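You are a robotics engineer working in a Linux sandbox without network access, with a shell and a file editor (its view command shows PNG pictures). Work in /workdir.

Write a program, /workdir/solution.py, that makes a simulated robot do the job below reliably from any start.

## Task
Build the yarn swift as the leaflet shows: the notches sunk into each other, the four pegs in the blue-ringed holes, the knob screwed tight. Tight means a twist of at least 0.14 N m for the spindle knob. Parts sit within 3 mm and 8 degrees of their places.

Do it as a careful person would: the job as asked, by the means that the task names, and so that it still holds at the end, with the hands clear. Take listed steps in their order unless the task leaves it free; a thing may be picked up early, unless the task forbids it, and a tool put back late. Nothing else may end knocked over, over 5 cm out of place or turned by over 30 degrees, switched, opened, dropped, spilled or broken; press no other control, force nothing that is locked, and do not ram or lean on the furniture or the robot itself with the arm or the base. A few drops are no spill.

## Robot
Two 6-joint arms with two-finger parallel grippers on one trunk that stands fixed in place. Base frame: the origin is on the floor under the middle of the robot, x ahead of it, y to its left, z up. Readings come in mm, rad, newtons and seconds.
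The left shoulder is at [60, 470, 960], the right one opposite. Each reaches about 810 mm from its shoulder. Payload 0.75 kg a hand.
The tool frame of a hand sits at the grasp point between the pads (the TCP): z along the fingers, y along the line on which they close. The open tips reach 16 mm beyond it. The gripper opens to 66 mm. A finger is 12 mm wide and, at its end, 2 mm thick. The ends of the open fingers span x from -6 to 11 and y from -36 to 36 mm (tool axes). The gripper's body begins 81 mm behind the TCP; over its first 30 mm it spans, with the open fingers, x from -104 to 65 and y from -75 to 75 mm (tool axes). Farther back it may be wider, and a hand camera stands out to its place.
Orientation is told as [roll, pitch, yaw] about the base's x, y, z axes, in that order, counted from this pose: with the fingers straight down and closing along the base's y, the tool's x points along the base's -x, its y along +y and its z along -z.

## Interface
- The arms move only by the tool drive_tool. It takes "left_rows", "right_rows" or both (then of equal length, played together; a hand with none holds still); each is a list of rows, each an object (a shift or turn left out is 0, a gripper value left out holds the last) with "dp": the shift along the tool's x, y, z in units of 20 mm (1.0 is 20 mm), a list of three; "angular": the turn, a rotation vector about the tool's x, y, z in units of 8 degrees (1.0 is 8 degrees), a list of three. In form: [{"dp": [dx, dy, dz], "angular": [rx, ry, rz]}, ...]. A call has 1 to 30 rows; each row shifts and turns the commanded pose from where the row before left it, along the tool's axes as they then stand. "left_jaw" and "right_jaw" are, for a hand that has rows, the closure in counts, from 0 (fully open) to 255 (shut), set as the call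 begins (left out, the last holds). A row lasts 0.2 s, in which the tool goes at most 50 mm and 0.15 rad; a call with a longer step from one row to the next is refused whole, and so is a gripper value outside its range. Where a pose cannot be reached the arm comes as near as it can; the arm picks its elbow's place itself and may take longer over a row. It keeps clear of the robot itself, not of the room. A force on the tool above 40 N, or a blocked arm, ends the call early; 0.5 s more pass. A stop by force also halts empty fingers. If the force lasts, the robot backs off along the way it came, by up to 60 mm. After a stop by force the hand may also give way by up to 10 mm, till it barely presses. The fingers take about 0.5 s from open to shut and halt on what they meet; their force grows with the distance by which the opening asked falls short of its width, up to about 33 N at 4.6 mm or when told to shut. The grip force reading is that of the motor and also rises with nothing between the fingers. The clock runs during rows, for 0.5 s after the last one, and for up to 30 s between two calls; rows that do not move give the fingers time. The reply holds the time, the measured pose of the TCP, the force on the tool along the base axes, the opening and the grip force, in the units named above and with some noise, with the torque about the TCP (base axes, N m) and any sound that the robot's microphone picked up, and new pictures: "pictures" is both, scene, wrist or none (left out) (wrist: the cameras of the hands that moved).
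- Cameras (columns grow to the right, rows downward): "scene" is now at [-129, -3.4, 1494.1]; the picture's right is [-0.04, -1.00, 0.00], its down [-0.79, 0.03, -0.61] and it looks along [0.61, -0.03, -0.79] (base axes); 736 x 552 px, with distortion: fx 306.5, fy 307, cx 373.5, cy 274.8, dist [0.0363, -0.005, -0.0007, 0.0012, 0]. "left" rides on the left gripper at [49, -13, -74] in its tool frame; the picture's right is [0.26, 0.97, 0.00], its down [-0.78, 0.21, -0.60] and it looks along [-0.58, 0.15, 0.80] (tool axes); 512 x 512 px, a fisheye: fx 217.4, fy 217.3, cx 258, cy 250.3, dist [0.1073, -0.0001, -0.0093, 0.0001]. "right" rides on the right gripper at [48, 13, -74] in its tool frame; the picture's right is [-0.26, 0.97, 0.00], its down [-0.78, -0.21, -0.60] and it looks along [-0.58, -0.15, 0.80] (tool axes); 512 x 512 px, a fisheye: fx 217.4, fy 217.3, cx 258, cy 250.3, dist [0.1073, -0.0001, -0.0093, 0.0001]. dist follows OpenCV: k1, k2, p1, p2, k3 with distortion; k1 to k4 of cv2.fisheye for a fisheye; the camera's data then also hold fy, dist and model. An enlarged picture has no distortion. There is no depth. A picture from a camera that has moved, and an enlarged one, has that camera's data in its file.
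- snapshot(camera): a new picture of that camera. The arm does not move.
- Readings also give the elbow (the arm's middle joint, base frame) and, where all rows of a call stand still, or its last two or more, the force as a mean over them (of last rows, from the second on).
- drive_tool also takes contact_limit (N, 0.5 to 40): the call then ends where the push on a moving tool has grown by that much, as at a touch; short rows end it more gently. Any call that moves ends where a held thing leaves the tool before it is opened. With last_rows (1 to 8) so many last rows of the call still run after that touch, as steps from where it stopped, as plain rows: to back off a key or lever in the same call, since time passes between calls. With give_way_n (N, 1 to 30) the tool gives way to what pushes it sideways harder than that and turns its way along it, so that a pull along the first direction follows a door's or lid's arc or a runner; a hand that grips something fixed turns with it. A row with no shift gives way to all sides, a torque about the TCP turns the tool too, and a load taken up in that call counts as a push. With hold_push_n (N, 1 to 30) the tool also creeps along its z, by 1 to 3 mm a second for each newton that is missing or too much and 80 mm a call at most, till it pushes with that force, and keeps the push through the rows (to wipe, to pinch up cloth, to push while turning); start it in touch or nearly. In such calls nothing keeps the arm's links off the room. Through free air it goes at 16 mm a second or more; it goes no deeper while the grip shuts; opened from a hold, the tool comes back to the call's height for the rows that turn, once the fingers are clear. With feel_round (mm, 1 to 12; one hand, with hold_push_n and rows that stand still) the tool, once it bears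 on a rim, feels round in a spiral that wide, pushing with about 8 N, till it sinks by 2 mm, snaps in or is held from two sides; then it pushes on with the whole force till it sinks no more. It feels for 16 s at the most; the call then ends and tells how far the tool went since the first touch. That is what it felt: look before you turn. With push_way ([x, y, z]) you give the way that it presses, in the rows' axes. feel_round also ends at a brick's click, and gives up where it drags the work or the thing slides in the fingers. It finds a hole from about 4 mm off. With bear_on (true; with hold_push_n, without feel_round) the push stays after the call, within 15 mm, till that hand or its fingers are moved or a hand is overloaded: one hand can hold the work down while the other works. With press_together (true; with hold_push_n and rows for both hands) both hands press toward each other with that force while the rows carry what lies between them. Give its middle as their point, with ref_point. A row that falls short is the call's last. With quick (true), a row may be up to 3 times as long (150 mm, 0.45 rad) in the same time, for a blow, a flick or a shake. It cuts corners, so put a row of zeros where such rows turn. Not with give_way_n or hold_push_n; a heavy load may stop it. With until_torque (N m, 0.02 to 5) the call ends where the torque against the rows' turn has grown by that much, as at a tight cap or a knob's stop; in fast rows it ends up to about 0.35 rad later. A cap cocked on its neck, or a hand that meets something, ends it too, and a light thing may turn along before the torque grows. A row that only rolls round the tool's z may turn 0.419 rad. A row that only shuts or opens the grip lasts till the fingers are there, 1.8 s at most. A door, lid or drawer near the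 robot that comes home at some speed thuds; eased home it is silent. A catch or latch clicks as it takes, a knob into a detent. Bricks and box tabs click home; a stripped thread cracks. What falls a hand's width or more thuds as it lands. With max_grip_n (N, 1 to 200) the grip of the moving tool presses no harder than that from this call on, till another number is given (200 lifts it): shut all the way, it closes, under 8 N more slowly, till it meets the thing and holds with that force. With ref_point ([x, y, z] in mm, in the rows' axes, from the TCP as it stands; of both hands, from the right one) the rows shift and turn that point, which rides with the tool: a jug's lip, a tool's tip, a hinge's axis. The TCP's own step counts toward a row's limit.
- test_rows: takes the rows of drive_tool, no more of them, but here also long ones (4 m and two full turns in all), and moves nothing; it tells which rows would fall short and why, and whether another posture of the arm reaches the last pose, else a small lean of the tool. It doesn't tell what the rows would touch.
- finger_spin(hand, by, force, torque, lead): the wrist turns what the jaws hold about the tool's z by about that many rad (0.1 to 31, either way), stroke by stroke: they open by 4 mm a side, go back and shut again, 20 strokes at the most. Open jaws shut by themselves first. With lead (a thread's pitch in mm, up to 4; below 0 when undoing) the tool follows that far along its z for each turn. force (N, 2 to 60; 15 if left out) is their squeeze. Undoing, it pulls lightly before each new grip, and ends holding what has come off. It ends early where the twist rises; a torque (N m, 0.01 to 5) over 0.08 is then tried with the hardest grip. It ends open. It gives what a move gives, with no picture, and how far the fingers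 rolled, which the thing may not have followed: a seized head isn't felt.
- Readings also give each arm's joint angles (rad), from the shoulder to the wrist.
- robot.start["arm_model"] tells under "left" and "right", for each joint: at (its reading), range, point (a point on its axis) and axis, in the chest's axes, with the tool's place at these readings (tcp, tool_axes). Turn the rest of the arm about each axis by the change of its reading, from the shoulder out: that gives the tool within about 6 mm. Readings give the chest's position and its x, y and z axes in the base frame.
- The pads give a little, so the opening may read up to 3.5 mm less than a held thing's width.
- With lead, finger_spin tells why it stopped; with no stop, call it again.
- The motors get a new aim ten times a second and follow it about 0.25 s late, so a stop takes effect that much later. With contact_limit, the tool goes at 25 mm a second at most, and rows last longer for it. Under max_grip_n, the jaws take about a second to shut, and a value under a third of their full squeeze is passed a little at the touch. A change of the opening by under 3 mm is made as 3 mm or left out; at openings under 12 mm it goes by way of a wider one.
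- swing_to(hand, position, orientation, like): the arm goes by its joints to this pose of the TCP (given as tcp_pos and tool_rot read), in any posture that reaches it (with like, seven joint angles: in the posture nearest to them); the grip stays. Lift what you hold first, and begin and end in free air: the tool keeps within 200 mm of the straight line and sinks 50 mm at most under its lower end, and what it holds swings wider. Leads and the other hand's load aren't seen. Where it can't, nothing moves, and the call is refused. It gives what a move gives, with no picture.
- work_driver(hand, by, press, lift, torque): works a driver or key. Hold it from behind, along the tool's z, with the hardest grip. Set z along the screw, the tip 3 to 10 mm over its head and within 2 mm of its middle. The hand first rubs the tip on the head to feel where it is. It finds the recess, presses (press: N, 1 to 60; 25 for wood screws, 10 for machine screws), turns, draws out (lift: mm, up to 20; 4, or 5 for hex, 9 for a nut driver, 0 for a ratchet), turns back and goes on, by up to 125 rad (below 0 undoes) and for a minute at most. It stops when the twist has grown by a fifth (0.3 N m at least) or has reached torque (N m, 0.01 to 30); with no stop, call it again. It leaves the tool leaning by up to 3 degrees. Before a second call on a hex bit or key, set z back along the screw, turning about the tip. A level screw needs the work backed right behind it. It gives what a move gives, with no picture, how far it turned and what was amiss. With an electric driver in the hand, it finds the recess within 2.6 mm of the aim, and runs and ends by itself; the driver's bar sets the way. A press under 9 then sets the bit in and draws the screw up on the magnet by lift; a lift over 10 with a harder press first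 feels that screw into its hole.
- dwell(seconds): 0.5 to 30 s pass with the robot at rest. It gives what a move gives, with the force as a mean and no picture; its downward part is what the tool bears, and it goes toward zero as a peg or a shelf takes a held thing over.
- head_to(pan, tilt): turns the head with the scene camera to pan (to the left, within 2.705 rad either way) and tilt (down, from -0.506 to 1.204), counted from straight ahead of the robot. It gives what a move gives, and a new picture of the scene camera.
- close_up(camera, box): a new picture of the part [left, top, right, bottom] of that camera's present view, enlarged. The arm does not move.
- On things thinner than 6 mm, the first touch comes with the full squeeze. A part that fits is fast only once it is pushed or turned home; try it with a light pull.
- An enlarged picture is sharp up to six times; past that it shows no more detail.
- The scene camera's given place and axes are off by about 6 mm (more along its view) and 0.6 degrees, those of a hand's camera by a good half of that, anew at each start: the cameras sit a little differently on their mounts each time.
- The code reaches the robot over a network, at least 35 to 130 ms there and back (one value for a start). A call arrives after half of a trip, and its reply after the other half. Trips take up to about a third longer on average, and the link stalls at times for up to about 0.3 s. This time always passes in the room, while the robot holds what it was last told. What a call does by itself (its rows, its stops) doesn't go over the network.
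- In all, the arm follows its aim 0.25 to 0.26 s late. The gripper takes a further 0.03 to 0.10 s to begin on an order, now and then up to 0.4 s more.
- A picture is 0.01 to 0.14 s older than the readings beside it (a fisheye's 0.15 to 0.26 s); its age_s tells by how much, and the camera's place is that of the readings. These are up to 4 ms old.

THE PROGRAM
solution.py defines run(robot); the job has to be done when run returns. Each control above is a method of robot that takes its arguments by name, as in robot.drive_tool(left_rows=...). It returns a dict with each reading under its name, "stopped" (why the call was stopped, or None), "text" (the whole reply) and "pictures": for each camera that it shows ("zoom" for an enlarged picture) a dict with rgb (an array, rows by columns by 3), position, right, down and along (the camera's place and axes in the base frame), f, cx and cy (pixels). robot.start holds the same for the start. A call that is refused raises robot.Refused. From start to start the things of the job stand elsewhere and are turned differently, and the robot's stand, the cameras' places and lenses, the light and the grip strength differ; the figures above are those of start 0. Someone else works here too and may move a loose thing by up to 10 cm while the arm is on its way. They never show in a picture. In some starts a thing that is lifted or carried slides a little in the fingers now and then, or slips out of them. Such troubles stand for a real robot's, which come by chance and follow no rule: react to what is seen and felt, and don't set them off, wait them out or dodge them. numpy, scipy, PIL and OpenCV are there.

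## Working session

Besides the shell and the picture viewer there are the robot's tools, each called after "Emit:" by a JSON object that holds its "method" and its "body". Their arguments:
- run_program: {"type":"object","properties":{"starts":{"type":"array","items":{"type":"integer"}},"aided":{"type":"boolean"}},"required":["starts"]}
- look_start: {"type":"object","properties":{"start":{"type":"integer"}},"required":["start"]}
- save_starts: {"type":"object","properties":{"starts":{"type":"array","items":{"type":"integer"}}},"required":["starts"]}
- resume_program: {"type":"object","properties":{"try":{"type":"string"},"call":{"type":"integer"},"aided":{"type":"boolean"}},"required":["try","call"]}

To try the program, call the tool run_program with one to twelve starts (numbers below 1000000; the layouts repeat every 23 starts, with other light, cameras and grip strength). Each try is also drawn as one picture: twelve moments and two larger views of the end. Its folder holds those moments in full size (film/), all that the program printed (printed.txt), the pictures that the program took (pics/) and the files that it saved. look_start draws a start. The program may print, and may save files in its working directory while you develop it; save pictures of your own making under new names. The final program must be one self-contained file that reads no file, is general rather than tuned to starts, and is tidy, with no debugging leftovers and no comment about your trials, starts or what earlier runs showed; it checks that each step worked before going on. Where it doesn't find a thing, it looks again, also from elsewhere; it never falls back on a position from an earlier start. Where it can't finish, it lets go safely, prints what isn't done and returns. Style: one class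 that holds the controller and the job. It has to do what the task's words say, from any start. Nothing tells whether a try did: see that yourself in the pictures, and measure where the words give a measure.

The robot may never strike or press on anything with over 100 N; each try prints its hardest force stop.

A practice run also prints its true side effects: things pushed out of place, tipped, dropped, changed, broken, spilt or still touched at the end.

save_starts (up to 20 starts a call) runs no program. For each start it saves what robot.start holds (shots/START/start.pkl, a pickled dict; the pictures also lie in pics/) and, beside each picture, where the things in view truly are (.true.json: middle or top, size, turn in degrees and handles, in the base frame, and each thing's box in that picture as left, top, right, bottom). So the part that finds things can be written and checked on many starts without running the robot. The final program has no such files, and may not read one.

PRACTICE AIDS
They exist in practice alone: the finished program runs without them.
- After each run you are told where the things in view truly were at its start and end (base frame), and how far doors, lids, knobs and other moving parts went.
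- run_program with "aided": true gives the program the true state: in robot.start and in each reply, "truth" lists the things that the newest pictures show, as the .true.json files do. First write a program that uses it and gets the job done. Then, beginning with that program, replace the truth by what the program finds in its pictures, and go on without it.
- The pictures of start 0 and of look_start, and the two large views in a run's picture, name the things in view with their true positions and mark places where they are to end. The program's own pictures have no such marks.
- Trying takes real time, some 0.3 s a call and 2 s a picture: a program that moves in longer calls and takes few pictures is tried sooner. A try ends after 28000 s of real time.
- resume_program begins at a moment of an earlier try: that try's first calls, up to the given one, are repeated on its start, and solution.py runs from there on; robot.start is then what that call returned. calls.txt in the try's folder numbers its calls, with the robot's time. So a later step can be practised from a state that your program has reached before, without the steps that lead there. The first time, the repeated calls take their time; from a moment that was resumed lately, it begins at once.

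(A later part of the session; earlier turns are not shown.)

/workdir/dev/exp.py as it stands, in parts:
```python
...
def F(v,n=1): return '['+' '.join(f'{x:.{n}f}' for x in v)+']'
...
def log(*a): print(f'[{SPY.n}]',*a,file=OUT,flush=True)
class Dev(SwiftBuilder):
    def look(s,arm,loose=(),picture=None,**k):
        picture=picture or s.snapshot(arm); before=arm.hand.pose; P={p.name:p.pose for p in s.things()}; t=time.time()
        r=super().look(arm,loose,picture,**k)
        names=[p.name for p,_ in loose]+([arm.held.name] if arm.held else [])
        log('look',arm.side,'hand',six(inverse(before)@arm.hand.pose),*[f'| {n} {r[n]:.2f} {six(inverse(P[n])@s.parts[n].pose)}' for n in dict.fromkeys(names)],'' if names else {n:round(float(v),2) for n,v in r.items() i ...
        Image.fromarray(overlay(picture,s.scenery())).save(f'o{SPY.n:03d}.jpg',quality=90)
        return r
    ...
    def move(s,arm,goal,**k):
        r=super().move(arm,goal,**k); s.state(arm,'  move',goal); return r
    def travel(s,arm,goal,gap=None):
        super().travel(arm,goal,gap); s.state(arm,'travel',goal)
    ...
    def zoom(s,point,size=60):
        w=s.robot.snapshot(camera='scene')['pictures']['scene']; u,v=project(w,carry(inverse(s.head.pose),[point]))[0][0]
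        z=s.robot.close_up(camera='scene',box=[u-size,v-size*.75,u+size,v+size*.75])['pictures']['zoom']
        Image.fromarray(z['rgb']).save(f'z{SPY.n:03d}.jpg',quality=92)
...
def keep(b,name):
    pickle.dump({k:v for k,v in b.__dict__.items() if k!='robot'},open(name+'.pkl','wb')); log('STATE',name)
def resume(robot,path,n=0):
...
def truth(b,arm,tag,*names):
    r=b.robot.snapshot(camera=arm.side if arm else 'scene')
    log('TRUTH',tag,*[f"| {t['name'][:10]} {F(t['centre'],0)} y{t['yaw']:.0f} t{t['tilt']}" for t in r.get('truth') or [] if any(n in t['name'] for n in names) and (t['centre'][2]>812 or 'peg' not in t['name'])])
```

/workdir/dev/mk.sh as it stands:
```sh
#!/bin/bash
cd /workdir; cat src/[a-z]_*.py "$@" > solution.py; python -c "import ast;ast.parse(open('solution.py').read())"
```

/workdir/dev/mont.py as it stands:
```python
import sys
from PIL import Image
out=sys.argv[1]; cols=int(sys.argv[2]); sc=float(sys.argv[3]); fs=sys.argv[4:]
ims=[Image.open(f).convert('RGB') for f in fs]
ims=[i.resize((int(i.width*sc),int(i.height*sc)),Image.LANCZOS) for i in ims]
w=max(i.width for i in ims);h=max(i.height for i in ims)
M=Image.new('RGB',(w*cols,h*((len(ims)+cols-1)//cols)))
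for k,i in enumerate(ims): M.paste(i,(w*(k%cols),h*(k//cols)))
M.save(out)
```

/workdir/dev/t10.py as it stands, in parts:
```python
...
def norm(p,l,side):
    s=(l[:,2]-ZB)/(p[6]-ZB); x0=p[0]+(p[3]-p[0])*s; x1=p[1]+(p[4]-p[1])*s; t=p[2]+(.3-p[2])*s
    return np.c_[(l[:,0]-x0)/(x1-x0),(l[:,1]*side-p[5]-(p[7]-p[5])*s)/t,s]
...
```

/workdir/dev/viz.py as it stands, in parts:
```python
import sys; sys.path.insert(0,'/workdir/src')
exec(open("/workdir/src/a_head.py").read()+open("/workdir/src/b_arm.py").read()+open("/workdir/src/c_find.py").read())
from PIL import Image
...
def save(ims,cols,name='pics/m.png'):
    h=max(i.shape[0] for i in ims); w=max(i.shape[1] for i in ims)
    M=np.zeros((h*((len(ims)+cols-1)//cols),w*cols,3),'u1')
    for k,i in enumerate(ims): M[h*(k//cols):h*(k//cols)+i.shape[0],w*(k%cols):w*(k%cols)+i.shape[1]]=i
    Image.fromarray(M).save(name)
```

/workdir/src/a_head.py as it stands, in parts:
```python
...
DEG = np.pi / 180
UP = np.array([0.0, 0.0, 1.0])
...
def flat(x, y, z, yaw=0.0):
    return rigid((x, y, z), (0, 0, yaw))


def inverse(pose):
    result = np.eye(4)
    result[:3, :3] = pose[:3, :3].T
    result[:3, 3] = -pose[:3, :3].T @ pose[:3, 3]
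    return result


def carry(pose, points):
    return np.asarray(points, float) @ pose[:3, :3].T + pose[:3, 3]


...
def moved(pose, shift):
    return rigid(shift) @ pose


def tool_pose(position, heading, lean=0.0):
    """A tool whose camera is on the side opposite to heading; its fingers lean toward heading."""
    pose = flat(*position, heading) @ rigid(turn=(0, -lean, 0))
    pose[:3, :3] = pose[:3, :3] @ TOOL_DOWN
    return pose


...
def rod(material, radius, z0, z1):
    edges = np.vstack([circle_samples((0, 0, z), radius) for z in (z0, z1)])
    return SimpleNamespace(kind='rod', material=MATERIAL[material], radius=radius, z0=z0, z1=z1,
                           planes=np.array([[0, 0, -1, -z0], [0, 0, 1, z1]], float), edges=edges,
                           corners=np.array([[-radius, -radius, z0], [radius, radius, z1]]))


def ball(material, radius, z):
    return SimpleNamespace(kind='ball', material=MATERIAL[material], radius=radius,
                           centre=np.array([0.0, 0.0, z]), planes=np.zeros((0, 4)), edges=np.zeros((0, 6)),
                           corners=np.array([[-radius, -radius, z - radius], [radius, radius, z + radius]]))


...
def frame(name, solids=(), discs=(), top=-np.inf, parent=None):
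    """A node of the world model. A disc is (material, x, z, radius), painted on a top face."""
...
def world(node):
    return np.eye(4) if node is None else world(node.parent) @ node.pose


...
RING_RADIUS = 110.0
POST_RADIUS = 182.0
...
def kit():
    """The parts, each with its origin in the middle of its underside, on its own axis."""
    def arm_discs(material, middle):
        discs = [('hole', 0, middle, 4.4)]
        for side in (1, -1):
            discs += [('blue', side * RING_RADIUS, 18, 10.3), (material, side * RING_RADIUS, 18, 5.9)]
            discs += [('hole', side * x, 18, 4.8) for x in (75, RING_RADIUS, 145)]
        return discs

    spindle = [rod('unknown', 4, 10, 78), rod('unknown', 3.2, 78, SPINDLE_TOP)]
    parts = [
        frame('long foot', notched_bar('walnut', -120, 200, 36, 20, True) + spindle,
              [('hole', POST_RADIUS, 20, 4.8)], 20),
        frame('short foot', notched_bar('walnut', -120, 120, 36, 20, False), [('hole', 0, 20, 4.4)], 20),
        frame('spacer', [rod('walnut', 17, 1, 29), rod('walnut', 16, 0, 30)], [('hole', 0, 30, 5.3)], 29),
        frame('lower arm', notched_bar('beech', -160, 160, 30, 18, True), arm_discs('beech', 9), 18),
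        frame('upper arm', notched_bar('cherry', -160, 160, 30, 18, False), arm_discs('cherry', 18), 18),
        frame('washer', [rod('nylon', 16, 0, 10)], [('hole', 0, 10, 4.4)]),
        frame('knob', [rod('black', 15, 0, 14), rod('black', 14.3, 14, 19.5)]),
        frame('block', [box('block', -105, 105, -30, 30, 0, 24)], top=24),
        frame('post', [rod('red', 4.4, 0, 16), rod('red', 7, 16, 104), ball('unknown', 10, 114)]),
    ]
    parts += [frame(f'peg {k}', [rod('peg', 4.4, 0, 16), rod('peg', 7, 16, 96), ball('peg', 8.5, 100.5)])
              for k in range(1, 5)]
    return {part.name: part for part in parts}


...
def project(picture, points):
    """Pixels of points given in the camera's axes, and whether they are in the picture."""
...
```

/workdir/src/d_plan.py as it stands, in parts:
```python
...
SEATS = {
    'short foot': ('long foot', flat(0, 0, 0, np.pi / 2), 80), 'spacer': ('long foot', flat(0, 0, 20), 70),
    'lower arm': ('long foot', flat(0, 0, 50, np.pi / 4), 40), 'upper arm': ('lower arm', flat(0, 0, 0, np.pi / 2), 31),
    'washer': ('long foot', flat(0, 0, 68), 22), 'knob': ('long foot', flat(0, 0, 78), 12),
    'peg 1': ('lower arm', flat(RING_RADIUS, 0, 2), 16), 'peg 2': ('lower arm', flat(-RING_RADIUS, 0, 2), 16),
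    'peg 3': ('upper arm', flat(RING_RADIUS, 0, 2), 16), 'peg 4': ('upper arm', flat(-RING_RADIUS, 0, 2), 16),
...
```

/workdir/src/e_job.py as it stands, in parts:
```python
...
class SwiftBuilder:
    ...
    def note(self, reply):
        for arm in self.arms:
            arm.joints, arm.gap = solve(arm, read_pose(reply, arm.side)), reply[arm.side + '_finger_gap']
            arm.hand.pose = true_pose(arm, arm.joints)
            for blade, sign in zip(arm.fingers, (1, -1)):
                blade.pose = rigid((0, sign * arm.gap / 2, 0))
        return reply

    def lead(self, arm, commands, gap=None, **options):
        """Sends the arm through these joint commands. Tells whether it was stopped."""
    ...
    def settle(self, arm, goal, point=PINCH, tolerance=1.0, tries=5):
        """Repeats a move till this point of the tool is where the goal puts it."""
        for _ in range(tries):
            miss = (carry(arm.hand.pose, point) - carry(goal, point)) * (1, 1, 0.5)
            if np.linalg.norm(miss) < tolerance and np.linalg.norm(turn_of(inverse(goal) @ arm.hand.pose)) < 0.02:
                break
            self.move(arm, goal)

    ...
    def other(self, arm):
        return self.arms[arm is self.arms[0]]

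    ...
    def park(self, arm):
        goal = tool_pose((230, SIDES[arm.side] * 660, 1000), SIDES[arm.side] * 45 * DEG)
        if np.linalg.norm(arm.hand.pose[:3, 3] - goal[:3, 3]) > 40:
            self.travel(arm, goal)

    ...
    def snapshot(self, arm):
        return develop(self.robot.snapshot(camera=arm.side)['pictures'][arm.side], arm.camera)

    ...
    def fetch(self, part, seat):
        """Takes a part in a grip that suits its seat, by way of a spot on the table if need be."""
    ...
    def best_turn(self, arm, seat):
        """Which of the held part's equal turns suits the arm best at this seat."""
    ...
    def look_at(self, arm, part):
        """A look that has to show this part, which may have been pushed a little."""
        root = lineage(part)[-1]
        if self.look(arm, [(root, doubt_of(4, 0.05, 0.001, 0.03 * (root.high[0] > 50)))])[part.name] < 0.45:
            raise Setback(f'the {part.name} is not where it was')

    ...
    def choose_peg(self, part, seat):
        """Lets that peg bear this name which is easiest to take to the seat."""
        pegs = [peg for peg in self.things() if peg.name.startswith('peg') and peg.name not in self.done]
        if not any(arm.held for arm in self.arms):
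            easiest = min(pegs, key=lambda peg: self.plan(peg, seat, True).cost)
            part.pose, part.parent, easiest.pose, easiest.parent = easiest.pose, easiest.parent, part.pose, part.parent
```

Emit:
{"method": "resume_program", "body": {"try": "023_start24", "call": 359, "aided": true}}

```text
start 24: the program ran to its end; ended at 642 s after 7 calls; force stops 0; side effects: none; picture: runs/025_start24/film.png
truly, at the start (base frame, mm): long swift foot middle [437.0, -93.0, 785.0], turned -14.0 degrees; short swift foot middle [452.0, 125.0, 750.0], turned -19.0 degrees; tall spacer middle [605.0, -222.0, 755.0], turned -146.0 degrees; lower swift arm middle [490.0, 446.0, 749.0], turned 125.0 degrees; upper swift arm middle [506.0, 270.0, 749.0], turned 1.0 degrees; nylon washer middle [367.0, -406.0, 745.0], turned 141.0 degrees; skein peg middle [601.0, -315.0, 802.0], turned -96.0 degrees; skein peg middle [597.0, -358.0, 802.0], turned -96.0 degrees; skein peg middle [593.0, -401.0, 802.0], turned -96.0 degrees; skein peg middle [588.0, -444.0, 802.0], turned -96.0 degrees; yarn guide post middle [584.0, -486.0, 810.0], turned -96.0 degrees; spindle knob middle [451.0, -378.0, 751.0], turned 118.0 degrees; peg block middle [593.0, -401.0, 752.0], turned -96.0 degrees
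truly, at the end (base frame, mm): long swift foot middle [372.0, -39.0, 785.0], turned -87.0 degrees; short swift foot middle [370.0, 1.0, 750.0], turned -177.0 degrees; tall spacer middle [370.0, 2.0, 775.0], turned -147.0 degrees; lower swift arm middle [370.0, 2.0, 799.0], turned -56.0 degrees; upper swift arm middle [370.0, 2.0, 799.0], turned 34.0 degrees; nylon washer middle [370.0, 2.0, 813.0], turned 43.0 degrees; skein peg middle [432.0, -94.0, 849.0], turned -128.0 degrees; skein peg middle [311.0, 90.0, 856.0], turned -41.0 degrees; skein peg middle [593.0, -400.0, 802.0], turned -96.0 degrees; skein peg middle [589.0, -443.0, 802.0], turned -96.0 degrees; yarn guide post middle [584.0, -486.0, 810.0], turned -96.0 degrees; spindle knob middle [370.0, 1.0, 830.0], turned -54.0 degrees
```

Emit:
{"method": "resume_program", "body": {"try": "023_start24", "call": 283, "aided": true}}

```text
start 24: the program ran to its end; ended at 545 s after 7 calls; force stops 0; side effects: none; picture: runs/026_start24/film.png
truly, at the start (base frame, mm): long swift foot middle [437.0, -93.0, 785.0], turned -14.0 degrees; short swift foot middle [452.0, 125.0, 750.0], turned -19.0 degrees; tall spacer middle [605.0, -222.0, 755.0], turned -146.0 degrees; lower swift arm middle [490.0, 446.0, 749.0], turned 125.0 degrees; upper swift arm middle [506.0, 270.0, 749.0], turned 1.0 degrees; nylon washer middle [367.0, -406.0, 745.0], turned 141.0 degrees; skein peg middle [601.0, -315.0, 802.0], turned -96.0 degrees; skein peg middle [597.0, -358.0, 802.0], turned -96.0 degrees; skein peg middle [593.0, -401.0, 802.0], turned -96.0 degrees; skein peg middle [588.0, -444.0, 802.0], turned -96.0 degrees; yarn guide post middle [584.0, -486.0, 810.0], turned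 -96.0 degrees; spindle knob middle [451.0, -378.0, 751.0], turned 118.0 degrees; peg block middle [593.0, -401.0, 752.0], turned -96.0 degrees
truly, at the end (base frame, mm): long swift foot middle [372.0, -39.0, 785.0], turned -87.0 degrees; short swift foot middle [370.0, 1.0, 750.0], turned -177.0 degrees; tall spacer middle [370.0, 1.0, 775.0], turned -142.0 degrees; lower swift arm middle [370.0, 1.0, 799.0], turned -42.0 degrees; upper swift arm middle [370.0, 1.0, 799.0], turned 48.0 degrees; nylon washer middle [370.0, 1.0, 813.0], turned 50.0 degrees; skein peg middle [452.0, -73.0, 846.0], turned -73.0 degrees; skein peg middle [598.0, -358.0, 802.0], turned -96.0 degrees; skein peg middle [593.0, -400.0, 802.0], turned -96.0 degrees; skein peg middle [589.0, -443.0, 802.0], turned -96.0 degrees; spindle knob middle [371.0, 1.0, 830.0], turned -54.0 degrees; swift leaflet middle [783.0, -170.0, 873.0], turned -101.0 degrees; peg block middle [593.0, -401.0, 752.0], turned -96.0 degrees
```

```bash
cd /workdir && cat runs/025*/out.txt runs/026*/out.txt | cut -c1-330; awk -F'[][]' '$2>=322' runs/023*/out.txt | grep -v look | cut -c1-120
```

```text
[2] TRUTH now | long swift [372 -39 785] y-87 t0 | lower swif [370 2 799] y-56 t0 | upper swif [370 2 799] y34 t0 | nylon wash [370 2 813] y43 t0 | skein peg [432 -94 849] y-128 t6 | skein peg [311 90 856] y-41 t4
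[5] TRUTH now | long swift [372 -39 785] y-87 t0 | lower swif [370 2 799] y-56 t0 | upper swif [370 2 799] y34 t0 | nylon wash [370 2 813] y43 t0 | skein peg [432 -94 849] y-128 t6 | skein peg [311 90 856] y-41 t4
[7] TRUTH later | long swift [372 -39 785] y-87 t0 | lower swif [370 2 799] y-56 t0 | upper swif [370 2 799] y34 t0 | nylon wash [370 2 813] y43 t0 | skein peg [432 -94 849] y-128 t6 | skein peg [311 90 856] y-41 t4
[2] TRUTH now | long swift [372 -39 785] y-87 t0 | lower swif [370 1 799] y-42 t0 | upper swif [370 1 799] y48 t0 | nylon wash [370 1 813] y50 t0 | skein peg [452 -73 846] y-73 t0
[5] TRUTH now | long swift [372 -39 785] y-87 t0 | lower swif [370 1 799] y-42 t0 | upper swif [370 1 799] y48 t0 | nylon wash [370 1 813] y50 t0 | skein peg [452 -73 846] y-73 t0
[7] TRUTH later | long swift [372 -39 785] y-87 t0 | lower swif [370 1 799] y-42 t0 | upper swif [370 1 799] y48 t0 | nylon wash [370 1 813] y50 t0 | skein peg [452 -73 846] y-73 t0
[322]   move [1.5 1.5 -0.3 0.1 -0.1 0.2] F [-2 -6 -0] gap 12.4
[323]   move [0.8 0.6 2.3 -0.2 0.0 -0.2] F [-2 -2 -1] gap 12.4
[324]   move [0.4 0.5 0.5 -0.2 0.2 -0.2] F [2 8 -0] gap 12.4
[325]   move [0.7 1.7 3.2 0.5 -0.6 0.2] F [1 4 10] gap 12.4
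[326]   move [0.7 1.6 5.1 0.5 -0.6 0.2] F [1 4 9] gap 12.4
[327]   move [0.9 0.2 1.0 0.1 0.2 -0.4] F [2 6 -2] gap 12.4
[329]   move [0.3 -0.6 1.1 0.1 -0.0 0.1] F [-2 -5 0] gap 12.4
[330]   move [1.8 0.9 4.8 0.4 -0.5 -0.1] F [-2 -5 8] gap 12.4
[331]   move [2.3 1.0 5.7 0.5 -0.6 -0.0] F [1 2 8] gap 12.4
[332]   move [-0.5 -0.7 -1.0 -0.3 0.1 0.0] F [-1 -0 -2] gap 12.4
[334]   move [0.7 -0.0 0.2 0.0 -0.0 -0.0] F [-2 -5 2] gap 12.4
[335]   move [1.6 1.8 5.3 0.6 -0.8 0.1] F [1 2 9] gap 12.4
[336]   move [1.5 1.5 6.1 0.5 -0.5 0.1] F [1 2 10] gap 12.4
[337]   move [0.8 -0.1 0.1 -0.2 -0.0 -0.2] F [1 4 -2] gap 12.4
[339]   move [1.4 0.3 -1.1 -0.1 0.0 -0.0] F [-3 -6 1] gap 12.4
[340]   move [0.9 -0.0 -0.7 -0.1 -0.1 -0.1] F [3 8 -0] gap 12.4
[341]   move [-0.1 -0.8 -0.2 0.1 0.1 0.1] F [4 9 -0] gap 12.4
[342]   move [0.8 0.1 5.8 0.5 -0.5 -0.3] F [-0 -0 8] gap 12.4
[343]   move [2.3 1.4 6.8 0.6 -0.6 -0.3] F [-1 -5 6] gap 12.4
[344]   move [0.5 -1.0 0.2 -0.1 -0.0 -0.3] F [2 5 -2] gap 12.4
[346]   move [-1.2 0.2 -0.3 -0.2 -0.1 -0.1] F [-0 0 1] gap 12.4
[347]   move [-1.6 -0.7 0.3 0.0 0.2 0.3] F [2 9 0] gap 12.4
[348]   move [-0.6 -0.1 -0.2 0.1 -0.0 -0.2] F [-3 -8 1] gap 12.4
[349]   move [0.4 1.7 4.2 0.5 -0.4 -0.2] F [0 1 6] gap 12.4
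[350]   move [1.0 1.9 5.0 0.6 -0.3 -0.2] F [-0 4 8] gap 12.4
[351]   move [3.0 1.1 5.6 0.4 -0.1 -0.8] F [3 6 -2] gap 12.4
[353]   move [-0.1 1.1 -0.1 0.1 0.1 -0.1] F [-3 -6 1] gap 12.4
[354]   move [-1.1 0.1 0.5 0.1 0.1 0.0] F [2 10 -1] gap 12.4
[355]   move [-0.7 0.4 0.7 -0.0 -0.2 0.1] F [-3 -6 0] gap 12.4
[356]   move [-0.9 0.9 3.8 0.3 -0.3 -0.0] F [-2 -1 7] gap 12.4
[356] RELEASE peg 2 [-0.1 -0.5 2.6 -0.0 0.6 -165.1]
[357]   gap  F [0 0 0] gap 26.5
[358]   move [0.4 0.3 -1.8 -0.3 -0.0 -0.3] F [0 -0 -2] gap 26.5
```

```bash
cd /workdir && cat > dev/x4.py <<'E'
def run(robot):
    b=resume(robot,'023_start24/pegs.pkl',0); P=b.parts
    b.note(b.robot.dwell(seconds=0.5)); arm=b.arms[1]
    truth(b,arm,'now','peg','lower','long')
    b.zoom(world(P['long foot'])[:3,3]+70*UP+(-80,70,0),40)
E
dev/mk.sh dev/exp.py dev/x4.py
```

```text
(no output)
```

Emit:
{"method": "resume_program", "body": {"try": "023_start24", "call": 296, "aided": true}}

```text
start 24: the program ran to its end; ended at 559 s after 4 calls; force stops 0; side effects: sw peg2 is still touched; picture: runs/027_start24/film.png
truly, at the start (base frame, mm): long swift foot middle [437.0, -93.0, 785.0], turned -14.0 degrees; short swift foot middle [452.0, 125.0, 750.0], turned -19.0 degrees; tall spacer middle [605.0, -222.0, 755.0], turned -146.0 degrees; lower swift arm middle [490.0, 446.0, 749.0], turned 125.0 degrees; upper swift arm middle [506.0, 270.0, 749.0], turned 1.0 degrees; nylon washer middle [367.0, -406.0, 745.0], turned 141.0 degrees; skein peg middle [601.0, -315.0, 802.0], turned -96.0 degrees; skein peg middle [597.0, -358.0, 802.0], turned -96.0 degrees; skein peg middle [593.0, -401.0, 802.0], turned -96.0 degrees; skein peg middle [588.0, -444.0, 802.0], turned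 -96.0 degrees; yarn guide post middle [584.0, -486.0, 810.0], turned -96.0 degrees; spindle knob middle [451.0, -378.0, 751.0], turned 118.0 degrees; peg block middle [593.0, -401.0, 752.0], turned -96.0 degrees
truly, at the end (base frame, mm): long swift foot middle [372.0, -39.0, 785.0], turned -87.0 degrees; short swift foot middle [370.0, 1.0, 750.0], turned -177.0 degrees; tall spacer middle [370.0, 1.0, 775.0], turned -142.0 degrees; lower swift arm middle [370.0, 1.0, 799.0], turned -42.0 degrees; upper swift arm middle [370.0, 1.0, 799.0], turned 48.0 degrees; nylon washer middle [370.0, 1.0, 813.0], turned 50.0 degrees; skein peg middle [452.0, -73.0, 846.0], turned -73.0 degrees; skein peg middle [289.0, 73.0, 862.0], turned -27.0 degrees; skein peg middle [593.0, -400.0, 802.0], turned -96.0 degrees; skein peg middle [589.0, -443.0, 802.0], turned -96.0 degrees; yarn guide post middle [584.0, -486.0, 810.0], turned -96.0 degrees; spindle knob middle [371.0, 1.0, 830.0], turned -54.0 degrees
```

Emit:
{"method": "resume_program", "body": {"try": "023_start24", "call": 302, "aided": true}}

```text
start 24: the program ran to its end; ended at 567 s after 4 calls; force stops 0; side effects: sw peg2 is still touched; picture: runs/028_start24/film.png
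truly, at the start (base frame, mm): long swift foot middle [437.0, -93.0, 785.0], turned -14.0 degrees; short swift foot middle [452.0, 125.0, 750.0], turned -19.0 degrees; tall spacer middle [605.0, -222.0, 755.0], turned -146.0 degrees; lower swift arm middle [490.0, 446.0, 749.0], turned 125.0 degrees; upper swift arm middle [506.0, 270.0, 749.0], turned 1.0 degrees; nylon washer middle [367.0, -406.0, 745.0], turned 141.0 degrees; skein peg middle [601.0, -315.0, 802.0], turned -96.0 degrees; skein peg middle [597.0, -358.0, 802.0], turned -96.0 degrees; skein peg middle [593.0, -401.0, 802.0], turned -96.0 degrees; skein peg middle [588.0, -444.0, 802.0], turned -96.0 degrees; yarn guide post middle [584.0, -486.0, 810.0], turned -96.0 degrees; spindle knob middle [451.0, -378.0, 751.0], turned 118.0 degrees; peg block middle [593.0, -401.0, 752.0], turned -96.0 degrees
truly, at the end (base frame, mm): long swift foot middle [372.0, -39.0, 785.0], turned -87.0 degrees; short swift foot middle [370.0, 1.0, 750.0], turned -177.0 degrees; tall spacer middle [370.0, 1.0, 775.0], turned -143.0 degrees; lower swift arm middle [370.0, 1.0, 800.0], turned -44.0 degrees; upper swift arm middle [370.0, 1.0, 800.0], turned 46.0 degrees; nylon washer middle [370.0, 2.0, 814.0], turned 49.0 degrees; skein peg middle [446.0, -73.0, 854.0], turned -75.0 degrees; skein peg middle [289.0, 77.0, 852.0], turned -27.0 degrees; skein peg middle [593.0, -400.0, 802.0], turned -96.0 degrees; skein peg middle [589.0, -443.0, 802.0], turned -96.0 degrees; yarn guide post middle [584.0, -486.0, 810.0], turned -96.0 degrees; spindle knob middle [370.0, 1.0, 830.0], turned -54.0 degrees
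```

```bash
cd /workdir; cat runs/027*/out.txt runs/028*/out.txt | cut -c1-330; ls runs/027*/pics runs/023*/pics | head -50
```

```text
[2] TRUTH now | long swift [372 -39 785] y-87 t0 | lower swif [370 1 799] y-42 t0 | skein peg [452 -73 846] y-73 t0 | skein peg [289 73 862] y-27 t1
[2] TRUTH now | long swift [372 -39 785] y-87 t0 | lower swif [370 1 800] y-44 t4 | skein peg [446 -73 854] y-75 t4 | skein peg [289 77 852] y-27 t2
runs/023_start24/pics:
212_right.json
212_right.png
214_right.json
214_right.png
216_right.json
216_right.png
220_right.json
220_right.png
224_right.json
224_right.png
226_right.json
226_right.png
233_right.json
233_right.png
243_right.json
243_right.png
252_right.json
252_right.png
261_right.json
261_right.png
269_right.json
269_right.png
278_right.json
278_right.png
286_right.json
286_right.png
295_right.json
295_right.png
304_right.json
304_right.png
308_right.json
308_right.png
310_right.json
310_right.png
314_right.json
314_right.png
316_right.json
316_right.png
318_right.json
318_right.png
324_right.json
324_right.png
327_right.json
327_right.png
329_right.json
329_right.png
333_right.json
333_right.png
336_right.json
```

```bash
cd /workdir && cat > dev/x4.py <<'E'
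def close(b,arm,point,size,name):
    w=b.snapshot(arm); u,v=project(w,carry(inverse(world(arm.camera)),[point]))[0][0]
    z=b.robot.close_up(camera=arm.side,box=[u-size,v-size,u+size,v+size])['pictures']['zoom']
    Image.fromarray(z['rgb']).save(name+'.png'); log(name,'dist',np.linalg.norm(world(arm.camera)[:3,3]-point),'f',z['f'],z['rgb'].shape)
def run(robot):
    b=resume(robot,'023_start24/pegs.pkl',264); P=b.parts
    name='peg 1'
    part,(parent,seat,entry)=P[name],SEATS[name]; parent=P[parent]
    b.choose_peg(part,world(parent)@seat)
    arm=b.fetch(part,world(parent)@seat)
    keep(b,'held')
    L=b.other(arm)
    b.travel(arm,moved(arm.hand.pose,np.array([500,-80,950])-world(part)[:3,3]))
    tip=carry(world(part),(0,0,10))
    g=tool_pose((0,0,0),-70*DEG,75*DEG); cam=g@L.camera.pose
    g=moved(g,tip-(cam[:3,3]+cam[:3,2]*150+cam[:3,1]*-35))
    b.travel(L,g); b.look(L)
    close(b,L,tip,50,'tip'); close(b,L,carry(world(part),(0,0,55)),100,'peg')
    b.park(L)
    seat=seat@b.best_turn(arm,world(parent)@seat)
    goal=lambda h: world(parent)@moved(seat,h*UP)@inverse(part.pose)
    b.travel(arm,goal(36)); b.look_at(arm,P['long foot'])
    close(b,arm,carry(world(parent)@seat,(0,0,16)),45,'hole')
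E
dev/mk.sh dev/exp.py dev/x4.py
```

```text
(no output)
```

Emit:
{"method": "resume_program", "body": {"try": "023_start24", "call": 264}}

```text
start 24: the program ran to its end; ended at 547 s after 26 calls; force stops 0; side effects: sw peg1 is still touched; picture: runs/029_start24/film.png
truly, at the start (base frame, mm): long swift foot middle [437.0, -93.0, 785.0], turned -14.0 degrees; short swift foot middle [452.0, 125.0, 750.0], turned -19.0 degrees; tall spacer middle [605.0, -222.0, 755.0], turned -146.0 degrees; lower swift arm middle [490.0, 446.0, 749.0], turned 125.0 degrees; upper swift arm middle [506.0, 270.0, 749.0], turned 1.0 degrees; nylon washer middle [367.0, -406.0, 745.0], turned 141.0 degrees; skein peg middle [601.0, -315.0, 802.0], turned -96.0 degrees; skein peg middle [597.0, -358.0, 802.0], turned -96.0 degrees; skein peg middle [593.0, -401.0, 802.0], turned -96.0 degrees; skein peg middle [588.0, -444.0, 802.0], turned -96.0 degrees; yarn guide post middle [584.0, -486.0, 810.0], turned -96.0 degrees; spindle knob middle [451.0, -378.0, 751.0], turned 118.0 degrees; peg block middle [593.0, -401.0, 752.0], turned -96.0 degrees
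truly, at the end (base frame, mm): long swift foot middle [372.0, -39.0, 785.0], turned -87.0 degrees; short swift foot middle [370.0, 1.0, 750.0], turned -177.0 degrees; tall spacer middle [370.0, 1.0, 775.0], turned -143.0 degrees; lower swift arm middle [370.0, 1.0, 799.0], turned -42.0 degrees; upper swift arm middle [370.0, 1.0, 799.0], turned 48.0 degrees; nylon washer middle [370.0, 1.0, 813.0], turned 50.0 degrees; skein peg middle [452.0, -72.0, 883.0], turned -73.0 degrees; skein peg middle [596.0, -358.0, 802.0], turned -95.0 degrees; skein peg middle [592.0, -401.0, 802.0], turned -95.0 degrees; skein peg middle [588.0, -444.0, 802.0], turned -95.0 degrees; yarn guide post middle [584.0, -487.0, 810.0], turned -95.0 degrees; spindle knob middle [371.0, 1.0, 830.0], turned -54.0 degrees; swift leaflet middle [783.0, -170.0, 873.0], turned -101.0 degrees; peg block middle [592.0, -401.0, 752.0], turned -95.0 degrees
```

```bash
cd /workdir; grep -v "move" runs/029*/out.txt | cut -c1-200; ls runs/029*; rm -f pics/m.png; python dev/mont.py pics/m.png 3 0.9 runs/029_start24/{tip,peg,hole}.png
```

```text
[264] TAKE peg 1 right at [0 0 50] z [-0.29 -0.29 -0.91] cpu 0
[266] travel [-0.9 0.7 0.2 0.1 0.3 0.1] F [-1 -1 -2] gap 38.5
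[267] look right hand [0.3 -0.0 0.6 0.0 -0.1 -0.0] | block 1.00 [-0.3 -0.1 0.0 0.0 -0.0 0.2] 
[272] look right hand [0.1 -0.0 0.2 0.0 -0.0 -0.0] | block 1.00 [0.1 0.3 0.0 0.0 -0.0 0.1] 
[274]   gap  F [-1 -1 3] gap 12.4
[276] look right hand [0.1 0.2 -0.0 -0.0 0.0 0.0] | peg 1 0.70 [0.2 0.1 0.1 0.7 -0.8 -0.0] 
[276] STATE held
[277] travel [-30.7 -34.7 -61.4 -8.6 6.8 0.2] F [-4 -6 -2] gap 12.4
[279] travel [3.0 -1.4 5.6 -0.5 -0.2 -0.1] F [-3 3 1] gap 39.8
[280] look left hand [0.2 -0.3 0.3 -0.1 0.0 -0.0] {'long foot': 1.0, 'lower arm': 0.98, 'block': 1.0, 'post': 0.91, 'peg 1': 0.7, 'peg 2': 0.69, 'peg 3': 0.86, 'peg 4': 0.38}
[282] tip dist 150.3930380263643 f 1028.8 (512, 512, 3)
[284] peg dist 158.85254156089775 f 499.2 (512, 512, 3)
[286] travel [2.3 0.1 -2.7 -0.6 0.3 -0.3] F [1 1 0] gap 39.8
[287] travel [1.1 -0.0 0.4 -0.0 0.1 -0.3] F [4 6 -1] gap 12.4
[288] look right hand [0.2 0.1 0.3 0.1 -0.0 -0.0] | long foot 0.99 [1.3 -0.9 0.0 0.0 0.0 0.1] | peg 1 0.91 [-0.8 -0.3 -0.0 -1.0 0.1 0.0] 
[290] hole dist 150.43369290774697 f 985.9 (512, 512, 3)
calls.txt
film
film.png
held.pkl
hole.png
o267.jpg
o272.jpg
o276.jpg
o280.jpg
o288.jpg
out.txt
peg.png
pics
printed.txt
solution.py
tip.png
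```

View /workdir/pics/m.png

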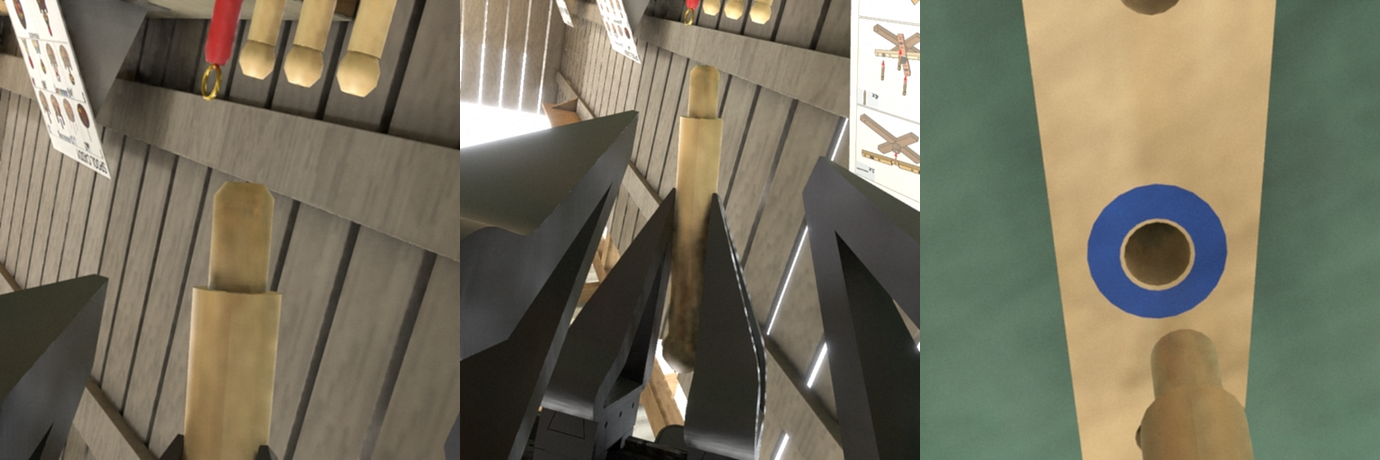

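```bash
cd /workdir && python - <<'E'
from PIL import Image
import numpy as np, json,glob
a=Image.open('runs/029_start24/tip.png').crop((190,180,350,400)).resize((640,880),Image.BICUBIC)
b=Image.open('runs/029_start24/hole.png').crop((130,190,400,512)).resize((738,880),Image.BICUBIC)
m=Image.new('RGB',(1378,880)); m.paste(a,(0,0)); m.paste(b,(640,0)); m.save('pics/m.png')
im=np.array(Image.open('runs/029_start24/hole.png')).astype(float)
for r in (280,283,286):
    row=im[r-1:r+2].mean(0); g=np.linalg.norm(np.diff(row,axis=0),axis=1)
    pk=[i for i in range(2,509) if g[i]>12 and g[i]>=g[i-1] and g[i]>g[i+1]]
    print(r,[round(i+.5+(g[i+1]-g[i-1])/(2*(2*g[i]-g[i-1]-g[i+1])),1) for i in pk])
im=np.array(Image.open('runs/029_start24/tip.png')).astype(float)
for r in (230,260,290,310,335,350,400,450):
    row=im[r-1:r+2].mean(0)[:,0]-im[r-1:r+2].mean(0)[:,2]; g=np.abs(np.diff(row))
    pk=[i for i in range(190,340) if g[i]>4 and g[i]>=g[i-1] and g[i]>g[i+1]]
    print(r,pk)
E
```

```text
280 [np.float64(150.0), np.float64(185.8), np.float64(222.5), np.float64(227.5), np.float64(300.5), np.float64(305.5), np.float64(341.3), np.float64(374.6)]
283 [np.float64(150.4), np.float64(185.8), np.float64(222.3), np.float64(227.1), np.float64(300.5), np.float64(305.6), np.float64(341.0), np.float64(374.4)]
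286 [np.float64(150.8), np.float64(185.7), np.float64(222.1), np.float64(226.9), np.float64(300.2), np.float64(305.3), np.float64(340.5), np.float64(374.2)]
230 [219, 226, 236, 248, 304]
260 [213, 219, 235, 301, 316, 324]
290 [207, 212, 232, 299, 316]
310 [202, 207, 231, 297, 310]
335 [202, 213, 219, 312]
350 [193, 199, 212, 217, 311]
400 [209, 214, 306]
450 [206, 301]
```

View /workdir/pics/m.png

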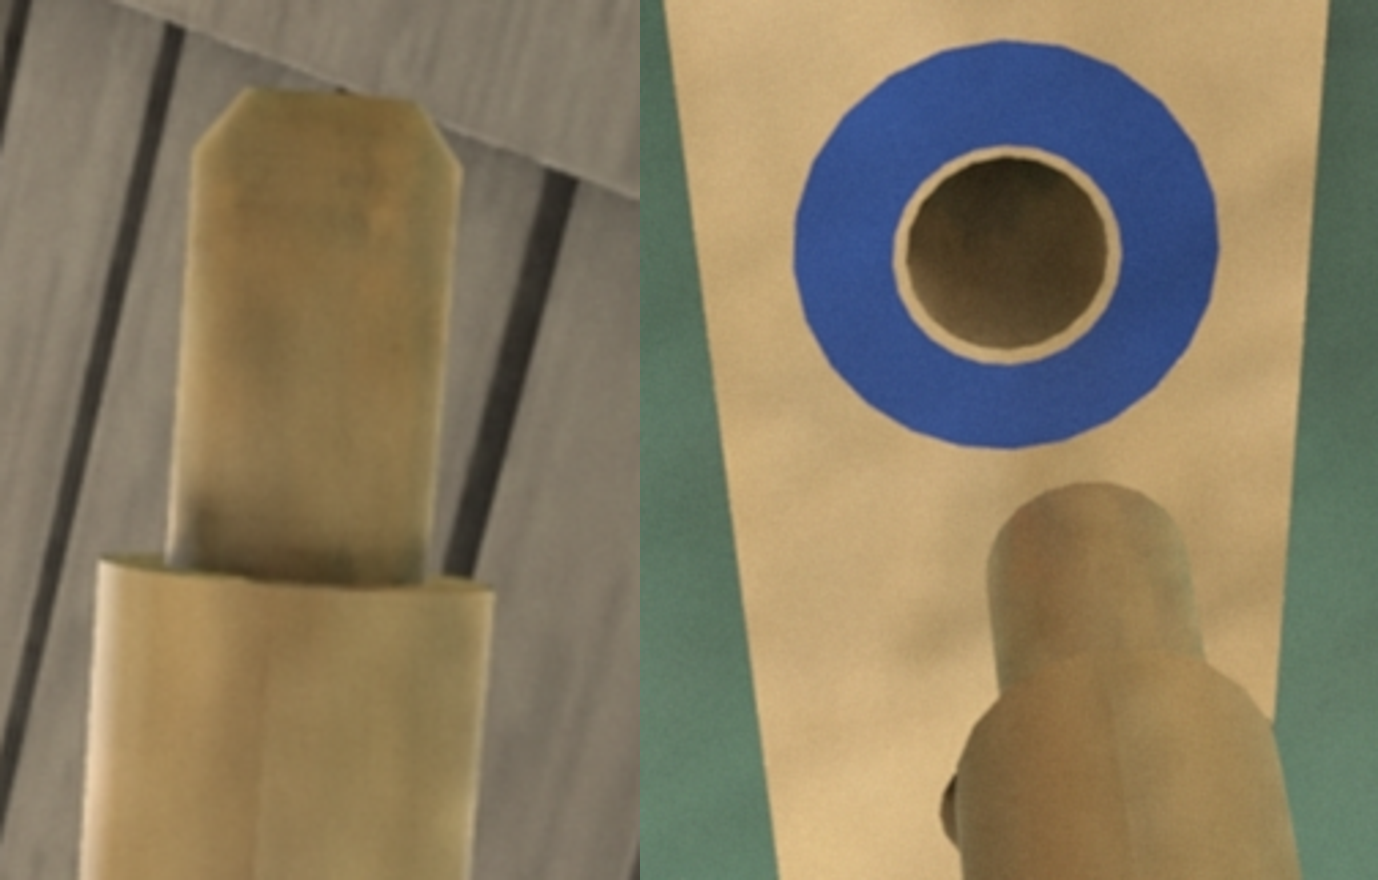

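```bash
cd /workdir && python - <<'E'
s=open('src/a_head.py').read()
s=s.replace("""discs += [('blue', side * RING_RADIUS, 18, 10.3), (material, side * RING_RADIUS, 18, 5.9)]
            discs += [('hole', side * x, 18, 4.8) for x in (75, RING_RADIUS, 145)]
        return discs
""","""discs += [('blue', side * RING_RADIUS, 18, 10.4), (material, side * RING_RADIUS, 18, 5.6)]
            discs += [('hole', side * x, 18, 4.9) for x in (75, RING_RADIUS, 145)]
        return discs

    def stick(material, length):
        return [rod(material, 4.6, 2.5, 16), rod(material, 2.9, 0, 2.5), rod(material, 7, 16, length)]
""")
s=s.replace("[rod('red', 4.4, 0, 16), rod('red', 7, 16, 104), ball('unknown', 10, 114)]","stick('red', 104) + [ball('unknown', 10, 114)]")
s=s.replace("""    parts += [frame(f'peg {k}', [rod('peg', 4.4, 0, 16), rod('peg', 7, 16, 96), ball('peg', 8.5, 100.5)])
              for k in range(1, 5)]""","""    parts += [frame(f'peg {k}', stick('peg', 96) + [ball('peg', 8.5, 100.5)]) for k in range(1, 5)]""")
s=s.replace("[('hole', POST_RADIUS, 20, 4.8)]","[('hole', POST_RADIUS, 20, 4.9)]")
open('src/a_head.py','w').write(s)
E
cat > dev/x4.py <<'E'
def run(robot):
    b=resume(robot,'029_start24/held.pkl',276); P=b.parts; arm=b.arms[1]
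    part=P['peg 1']; foot=P['long foot']
    for force in (200,5):
      b.lead(arm,[arm.command],max_grip_n=force)
      for name in ('peg 1','peg 2'):
        parent,seat0,entry=SEATS[name]; parent=P[parent]
        turn=b.best_turn(arm,world(parent)@seat0)
        first=True
        for dx,dy in ((0,0),(1,0),(-1,0),(0,1),(0,-1),(2,0),(-2,0),(0,2),(0,-2),(0,0)):
            goal=lambda h: world(parent)@moved(seat0@flat(dx,dy,0)@turn,h*UP)@inverse(part.pose)
            now=lambda: (inverse(world(parent)@seat0)@world(part))
            if first: b.travel(arm,goal(36)); first=False
            b.look_at(arm,foot); arm.hold=part.pose
            b.move(arm,goal(21),step=5); b.look(arm); b.settle(arm,goal(20),carry(part.pose,(0,0,0)),.7,4)
            est=[now()[:3,3]]
            for h in (12,6,0.5):
                b.move(arm,goal(h),step=4,free=False); est.append(now()[:3,3])
            r=b.robot.snapshot(camera='right'); T=r['truth']
            a=[t for t in T if 'lower' in t['name']][0]; p=[t for t in T if t['name']=='skein peg' and t['centre'][2]>820][0]
            log('TRIAL',force,name,(dx,dy),*[F(e) for e in est],'| arm t',a['tilt'],'y',a['yaw'],'peg z',p['centre'][2],'t',p['tilt'],'F',SPY.last['right_wrist_force'][2],'gap',arm.gap,'tool y',F((inverse(world(parent))@arm.hand.pose)[:2,1]))
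            b.move(arm,moved(arm.hand.pose,(24-now()[2,3])*UP),step=5,free=False)
E
dev/mk.sh dev/exp.py dev/x4.py
```

```text
(no output)
```

Emit:
{"method": "resume_program", "body": {"try": "029_start24", "call": 276, "aided": true}}

```text
start 24: the program crashed; ended at 758 s after 219 calls; force stops 0; side effects: sw peg1 is still touched; picture: runs/030_start24/film.png
truly, at the start (base frame, mm): long swift foot middle [437.0, -93.0, 785.0], turned -14.0 degrees; short swift foot middle [452.0, 125.0, 750.0], turned -19.0 degrees; tall spacer middle [605.0, -222.0, 755.0], turned -146.0 degrees; lower swift arm middle [490.0, 446.0, 749.0], turned 125.0 degrees; upper swift arm middle [506.0, 270.0, 749.0], turned 1.0 degrees; nylon washer middle [367.0, -406.0, 745.0], turned 141.0 degrees; skein peg middle [601.0, -315.0, 802.0], turned -96.0 degrees; skein peg middle [597.0, -358.0, 802.0], turned -96.0 degrees; skein peg middle [593.0, -401.0, 802.0], turned -96.0 degrees; skein peg middle [588.0, -444.0, 802.0], turned -96.0 degrees; yarn guide post middle [584.0, -486.0, 810.0], turned -96.0 degrees; spindle knob middle [451.0, -378.0, 751.0], turned 118.0 degrees; peg block middle [593.0, -401.0, 752.0], turned -96.0 degrees
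truly, at the end (base frame, mm): long swift foot middle [386.0, -39.0, 785.0], turned -94.0 degrees; short swift foot middle [389.0, 1.0, 750.0], turned 176.0 degrees; tall spacer middle [388.0, 1.0, 775.0], turned -151.0 degrees; lower swift arm middle [389.0, 1.0, 799.0], turned -57.0 degrees; upper swift arm middle [389.0, 1.0, 799.0], turned 33.0 degrees; nylon washer middle [389.0, 1.0, 813.0], turned 43.0 degrees; skein peg middle [331.0, 94.0, 857.0], turned -44.0 degrees; skein peg middle [596.0, -358.0, 802.0], turned -95.0 degrees; skein peg middle [592.0, -401.0, 802.0], turned -95.0 degrees; skein peg middle [588.0, -444.0, 802.0], turned -95.0 degrees; yarn guide post middle [584.0, -487.0, 810.0], turned -95.0 degrees; spindle knob middle [389.0, 1.0, 830.0], turned -61.0 degrees
Traceback (most recent call last):
  File "solution.py", line 1542, in run
    if first: b.travel(arm,goal(36)); first=False
              ~~~~~~~~^^^^^^^^^^^^^^
  File "solution.py", line 1490, in travel
    super().travel(arm,goal,gap); s.state(arm,'travel',goal)
    ~~~~~~~~~~~~~~^^^^^^^^^^^^^^
  File "solution.py", line 958, in travel
    raise Setback(f'there is no free way for the {arm.side} hand')
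<run_path>.Setback: there is no free way for the right hand
```

```bash
cd /workdir; grep "TRIAL\|!" runs/030*/out.txt | cut -c1-220
```

```text
[288] TRIAL 200 peg 1 (0, 0) [0.5 0.1 19.5] [0.1 -1.0 11.2] [0.3 2.3 6.9] [0.0 -0.5 -0.9] | arm t 0 y -43.0 peg z 847.0 t 1 F 1.0 gap 12.4 tool y [-0.3 1.0]
[297] TRIAL 200 peg 1 (1, 0) [1.1 0.5 19.8] [1.0 0.3 12.3] [0.8 -0.2 5.1] [0.7 -0.3 0.5] | arm t 0 y -44.0 peg z 849.0 t 1 F -0.1 gap 12.4 tool y [-0.3 1.0]
[306] TRIAL 200 peg 1 (-1, 0) [-1.2 -0.3 20.0] [-1.6 0.3 11.7] [-1.5 1.0 9.3] [-1.4 2.8 8.2] | arm t 4 y -42.0 peg z 857.0 t 2 F 7.6 gap 12.4 tool y [-0.3 1.0]
[318] TRIAL 200 peg 1 (0, 1) [-0.4 0.6 19.1] [-0.7 0.8 13.1] [0.6 1.1 8.7] [0.0 0.4 1.2] | arm t 0 y -42.0 peg z 850.0 t 1 F 1.5 gap 12.4 tool y [-0.3 1.0]
[327] TRIAL 200 peg 1 (0, -1) [-0.1 -0.7 20.5] [-0.5 -0.6 12.3] [0.8 -0.5 6.9] [0.7 -0.9 1.6] | arm t 0 y -43.0 peg z 850.0 t 1 F 1.3 gap 12.4 tool y [-0.3 1.0]
[336] TRIAL 200 peg 1 (2, 0) [2.2 -0.0 20.3] [1.7 -1.1 12.3] [1.3 -1.0 5.6] [1.4 -1.4 -0.1] | arm t 0 y -44.0 peg z 848.0 t 1 F 1.1 gap 12.4 tool y [-0.3 1.0]
[347] TRIAL 200 peg 1 (-2, 0) [-2.4 0.3 19.8] [-1.9 -0.2 11.6] [-1.2 0.9 8.5] [-1.2 2.7 7.6] | arm t 4 y -44.0 peg z 856.0 t 1 F 9.5 gap 12.4 tool y [-0.3 1.0]
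[357] TRIAL 200 peg 1 (0, 2) [0.2 1.7 18.9] [1.1 -1.3 8.3] [0.6 2.0 6.1] [0.4 3.1 0.8] | arm t 0 y -43.0 peg z 849.0 t 1 F 1.6 gap 12.4 tool y [-0.3 1.0]
[368] TRIAL 200 peg 1 (0, -2) [-0.4 -1.7 19.7] [-0.8 -2.3 12.6] [0.4 -2.2 8.5] [1.0 -0.5 7.4] | arm t 4 y -42.0 peg z 856.0 t 1 F 11.0 gap 12.4 tool y [-0.3 1.0]
[377] TRIAL 200 peg 1 (0, 0) [0.3 -0.5 20.1] [0.2 -0.5 12.7] [0.8 -1.2 5.7] [0.7 -0.8 0.3] | arm t 0 y -42.0 peg z 849.0 t 0 F 0.1 gap 12.4 tool y [-0.3 1.0]
[390] TRIAL 200 peg 2 (0, 0) [-0.2 -0.2 19.5] [-0.3 0.1 12.2] [-0.1 0.6 7.4] [-0.3 2.0 4.5] | arm t 3 y -44.0 peg z 853.0 t 1 F 5.9 gap 12.4 tool y [-0.9 0.5]
[400] TRIAL 200 peg 2 (1, 0) [1.0 -0.1 20.2] [0.9 -0.5 12.2] [0.3 -0.3 7.4] [-0.1 1.8 4.8] | arm t 3 y -44.0 peg z 853.0 t 1 F 3.0 gap 12.4 tool y [-0.9 0.5]
[412] TRIAL 200 peg 2 (-1, 0) [0.7 -0.9 19.6] [-0.8 0.9 13.0] [-2.5 0.7 6.4] [-2.7 1.9 3.0] | arm t 3 y -44.0 peg z 853.0 t 1 F 2.9 gap 12.4 tool y [-0.9 0.5]
[424] TRIAL 200 peg 2 (0, 1) [-0.6 0.1 18.3] [-1.6 0.7 13.1] [-2.1 4.3 11.3] [-1.4 3.5 6.6] | arm t 0 y -49.0 peg z 857.0 t 2 F 2.1 gap 12.4 tool y [-0.9 0.5]
[436] TRIAL 200 peg 2 (0, -1) [-0.4 -3.2 16.9] [-0.9 -1.0 13.3] [-1.3 0.6 10.5] [-2.4 0.7 5.3] | arm t 1 y -50.0 peg z 856.0 t 2 F 1.8 gap 12.4 tool y [-0.9 0.5]
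[448] TRIAL 200 peg 2 (2, 0) [1.2 -0.2 21.0] [2.1 0.9 12.3] [1.6 1.5 9.0] [1.4 1.7 2.8] | arm t 2 y -53.0 peg z 854.0 t 2 F 2.5 gap 12.4 tool y [-0.9 0.5]
[460] TRIAL 200 peg 2 (-2, 0) [-0.1 0.0 18.2] [-1.7 -0.1 13.6] [-2.9 0.9 7.9] [-3.5 1.9 5.6] | arm t 0 y -55.0 peg z 858.0 t 3 F 2.2 gap 12.4 tool y [-0.9 0.5]
[472] TRIAL 200 peg 2 (0, 2) [0.3 0.8 21.9] [1.9 7.4 27.9] [0.9 5.6 12.1] [0.6 5.9 6.4] | arm t 2 y -59.0 peg z 860.0 t 3 F 2.0 gap 12.4 tool y [-0.9 0.5]
[484] TRIAL 200 peg 2 (0, -2) [1.3 -2.3 21.6] [0.6 -1.5 8.2] [-1.1 0.2 8.9] [-0.9 1.0 5.7] | arm t 2 y -59.0 peg z 856.0 t 2 F 0.7 gap 12.4 tool y [-0.9 0.5]
[493] TRIAL 200 peg 2 (0, 0) [0.0 0.2 20.3] [0.7 0.7 18.7] [-0.2 1.4 8.4] [-0.5 2.4 5.1] | arm t 2 y -59.0 peg z 854.0 t 2 F 0.0 gap 12.4 tool y [-0.9 0.5]
```

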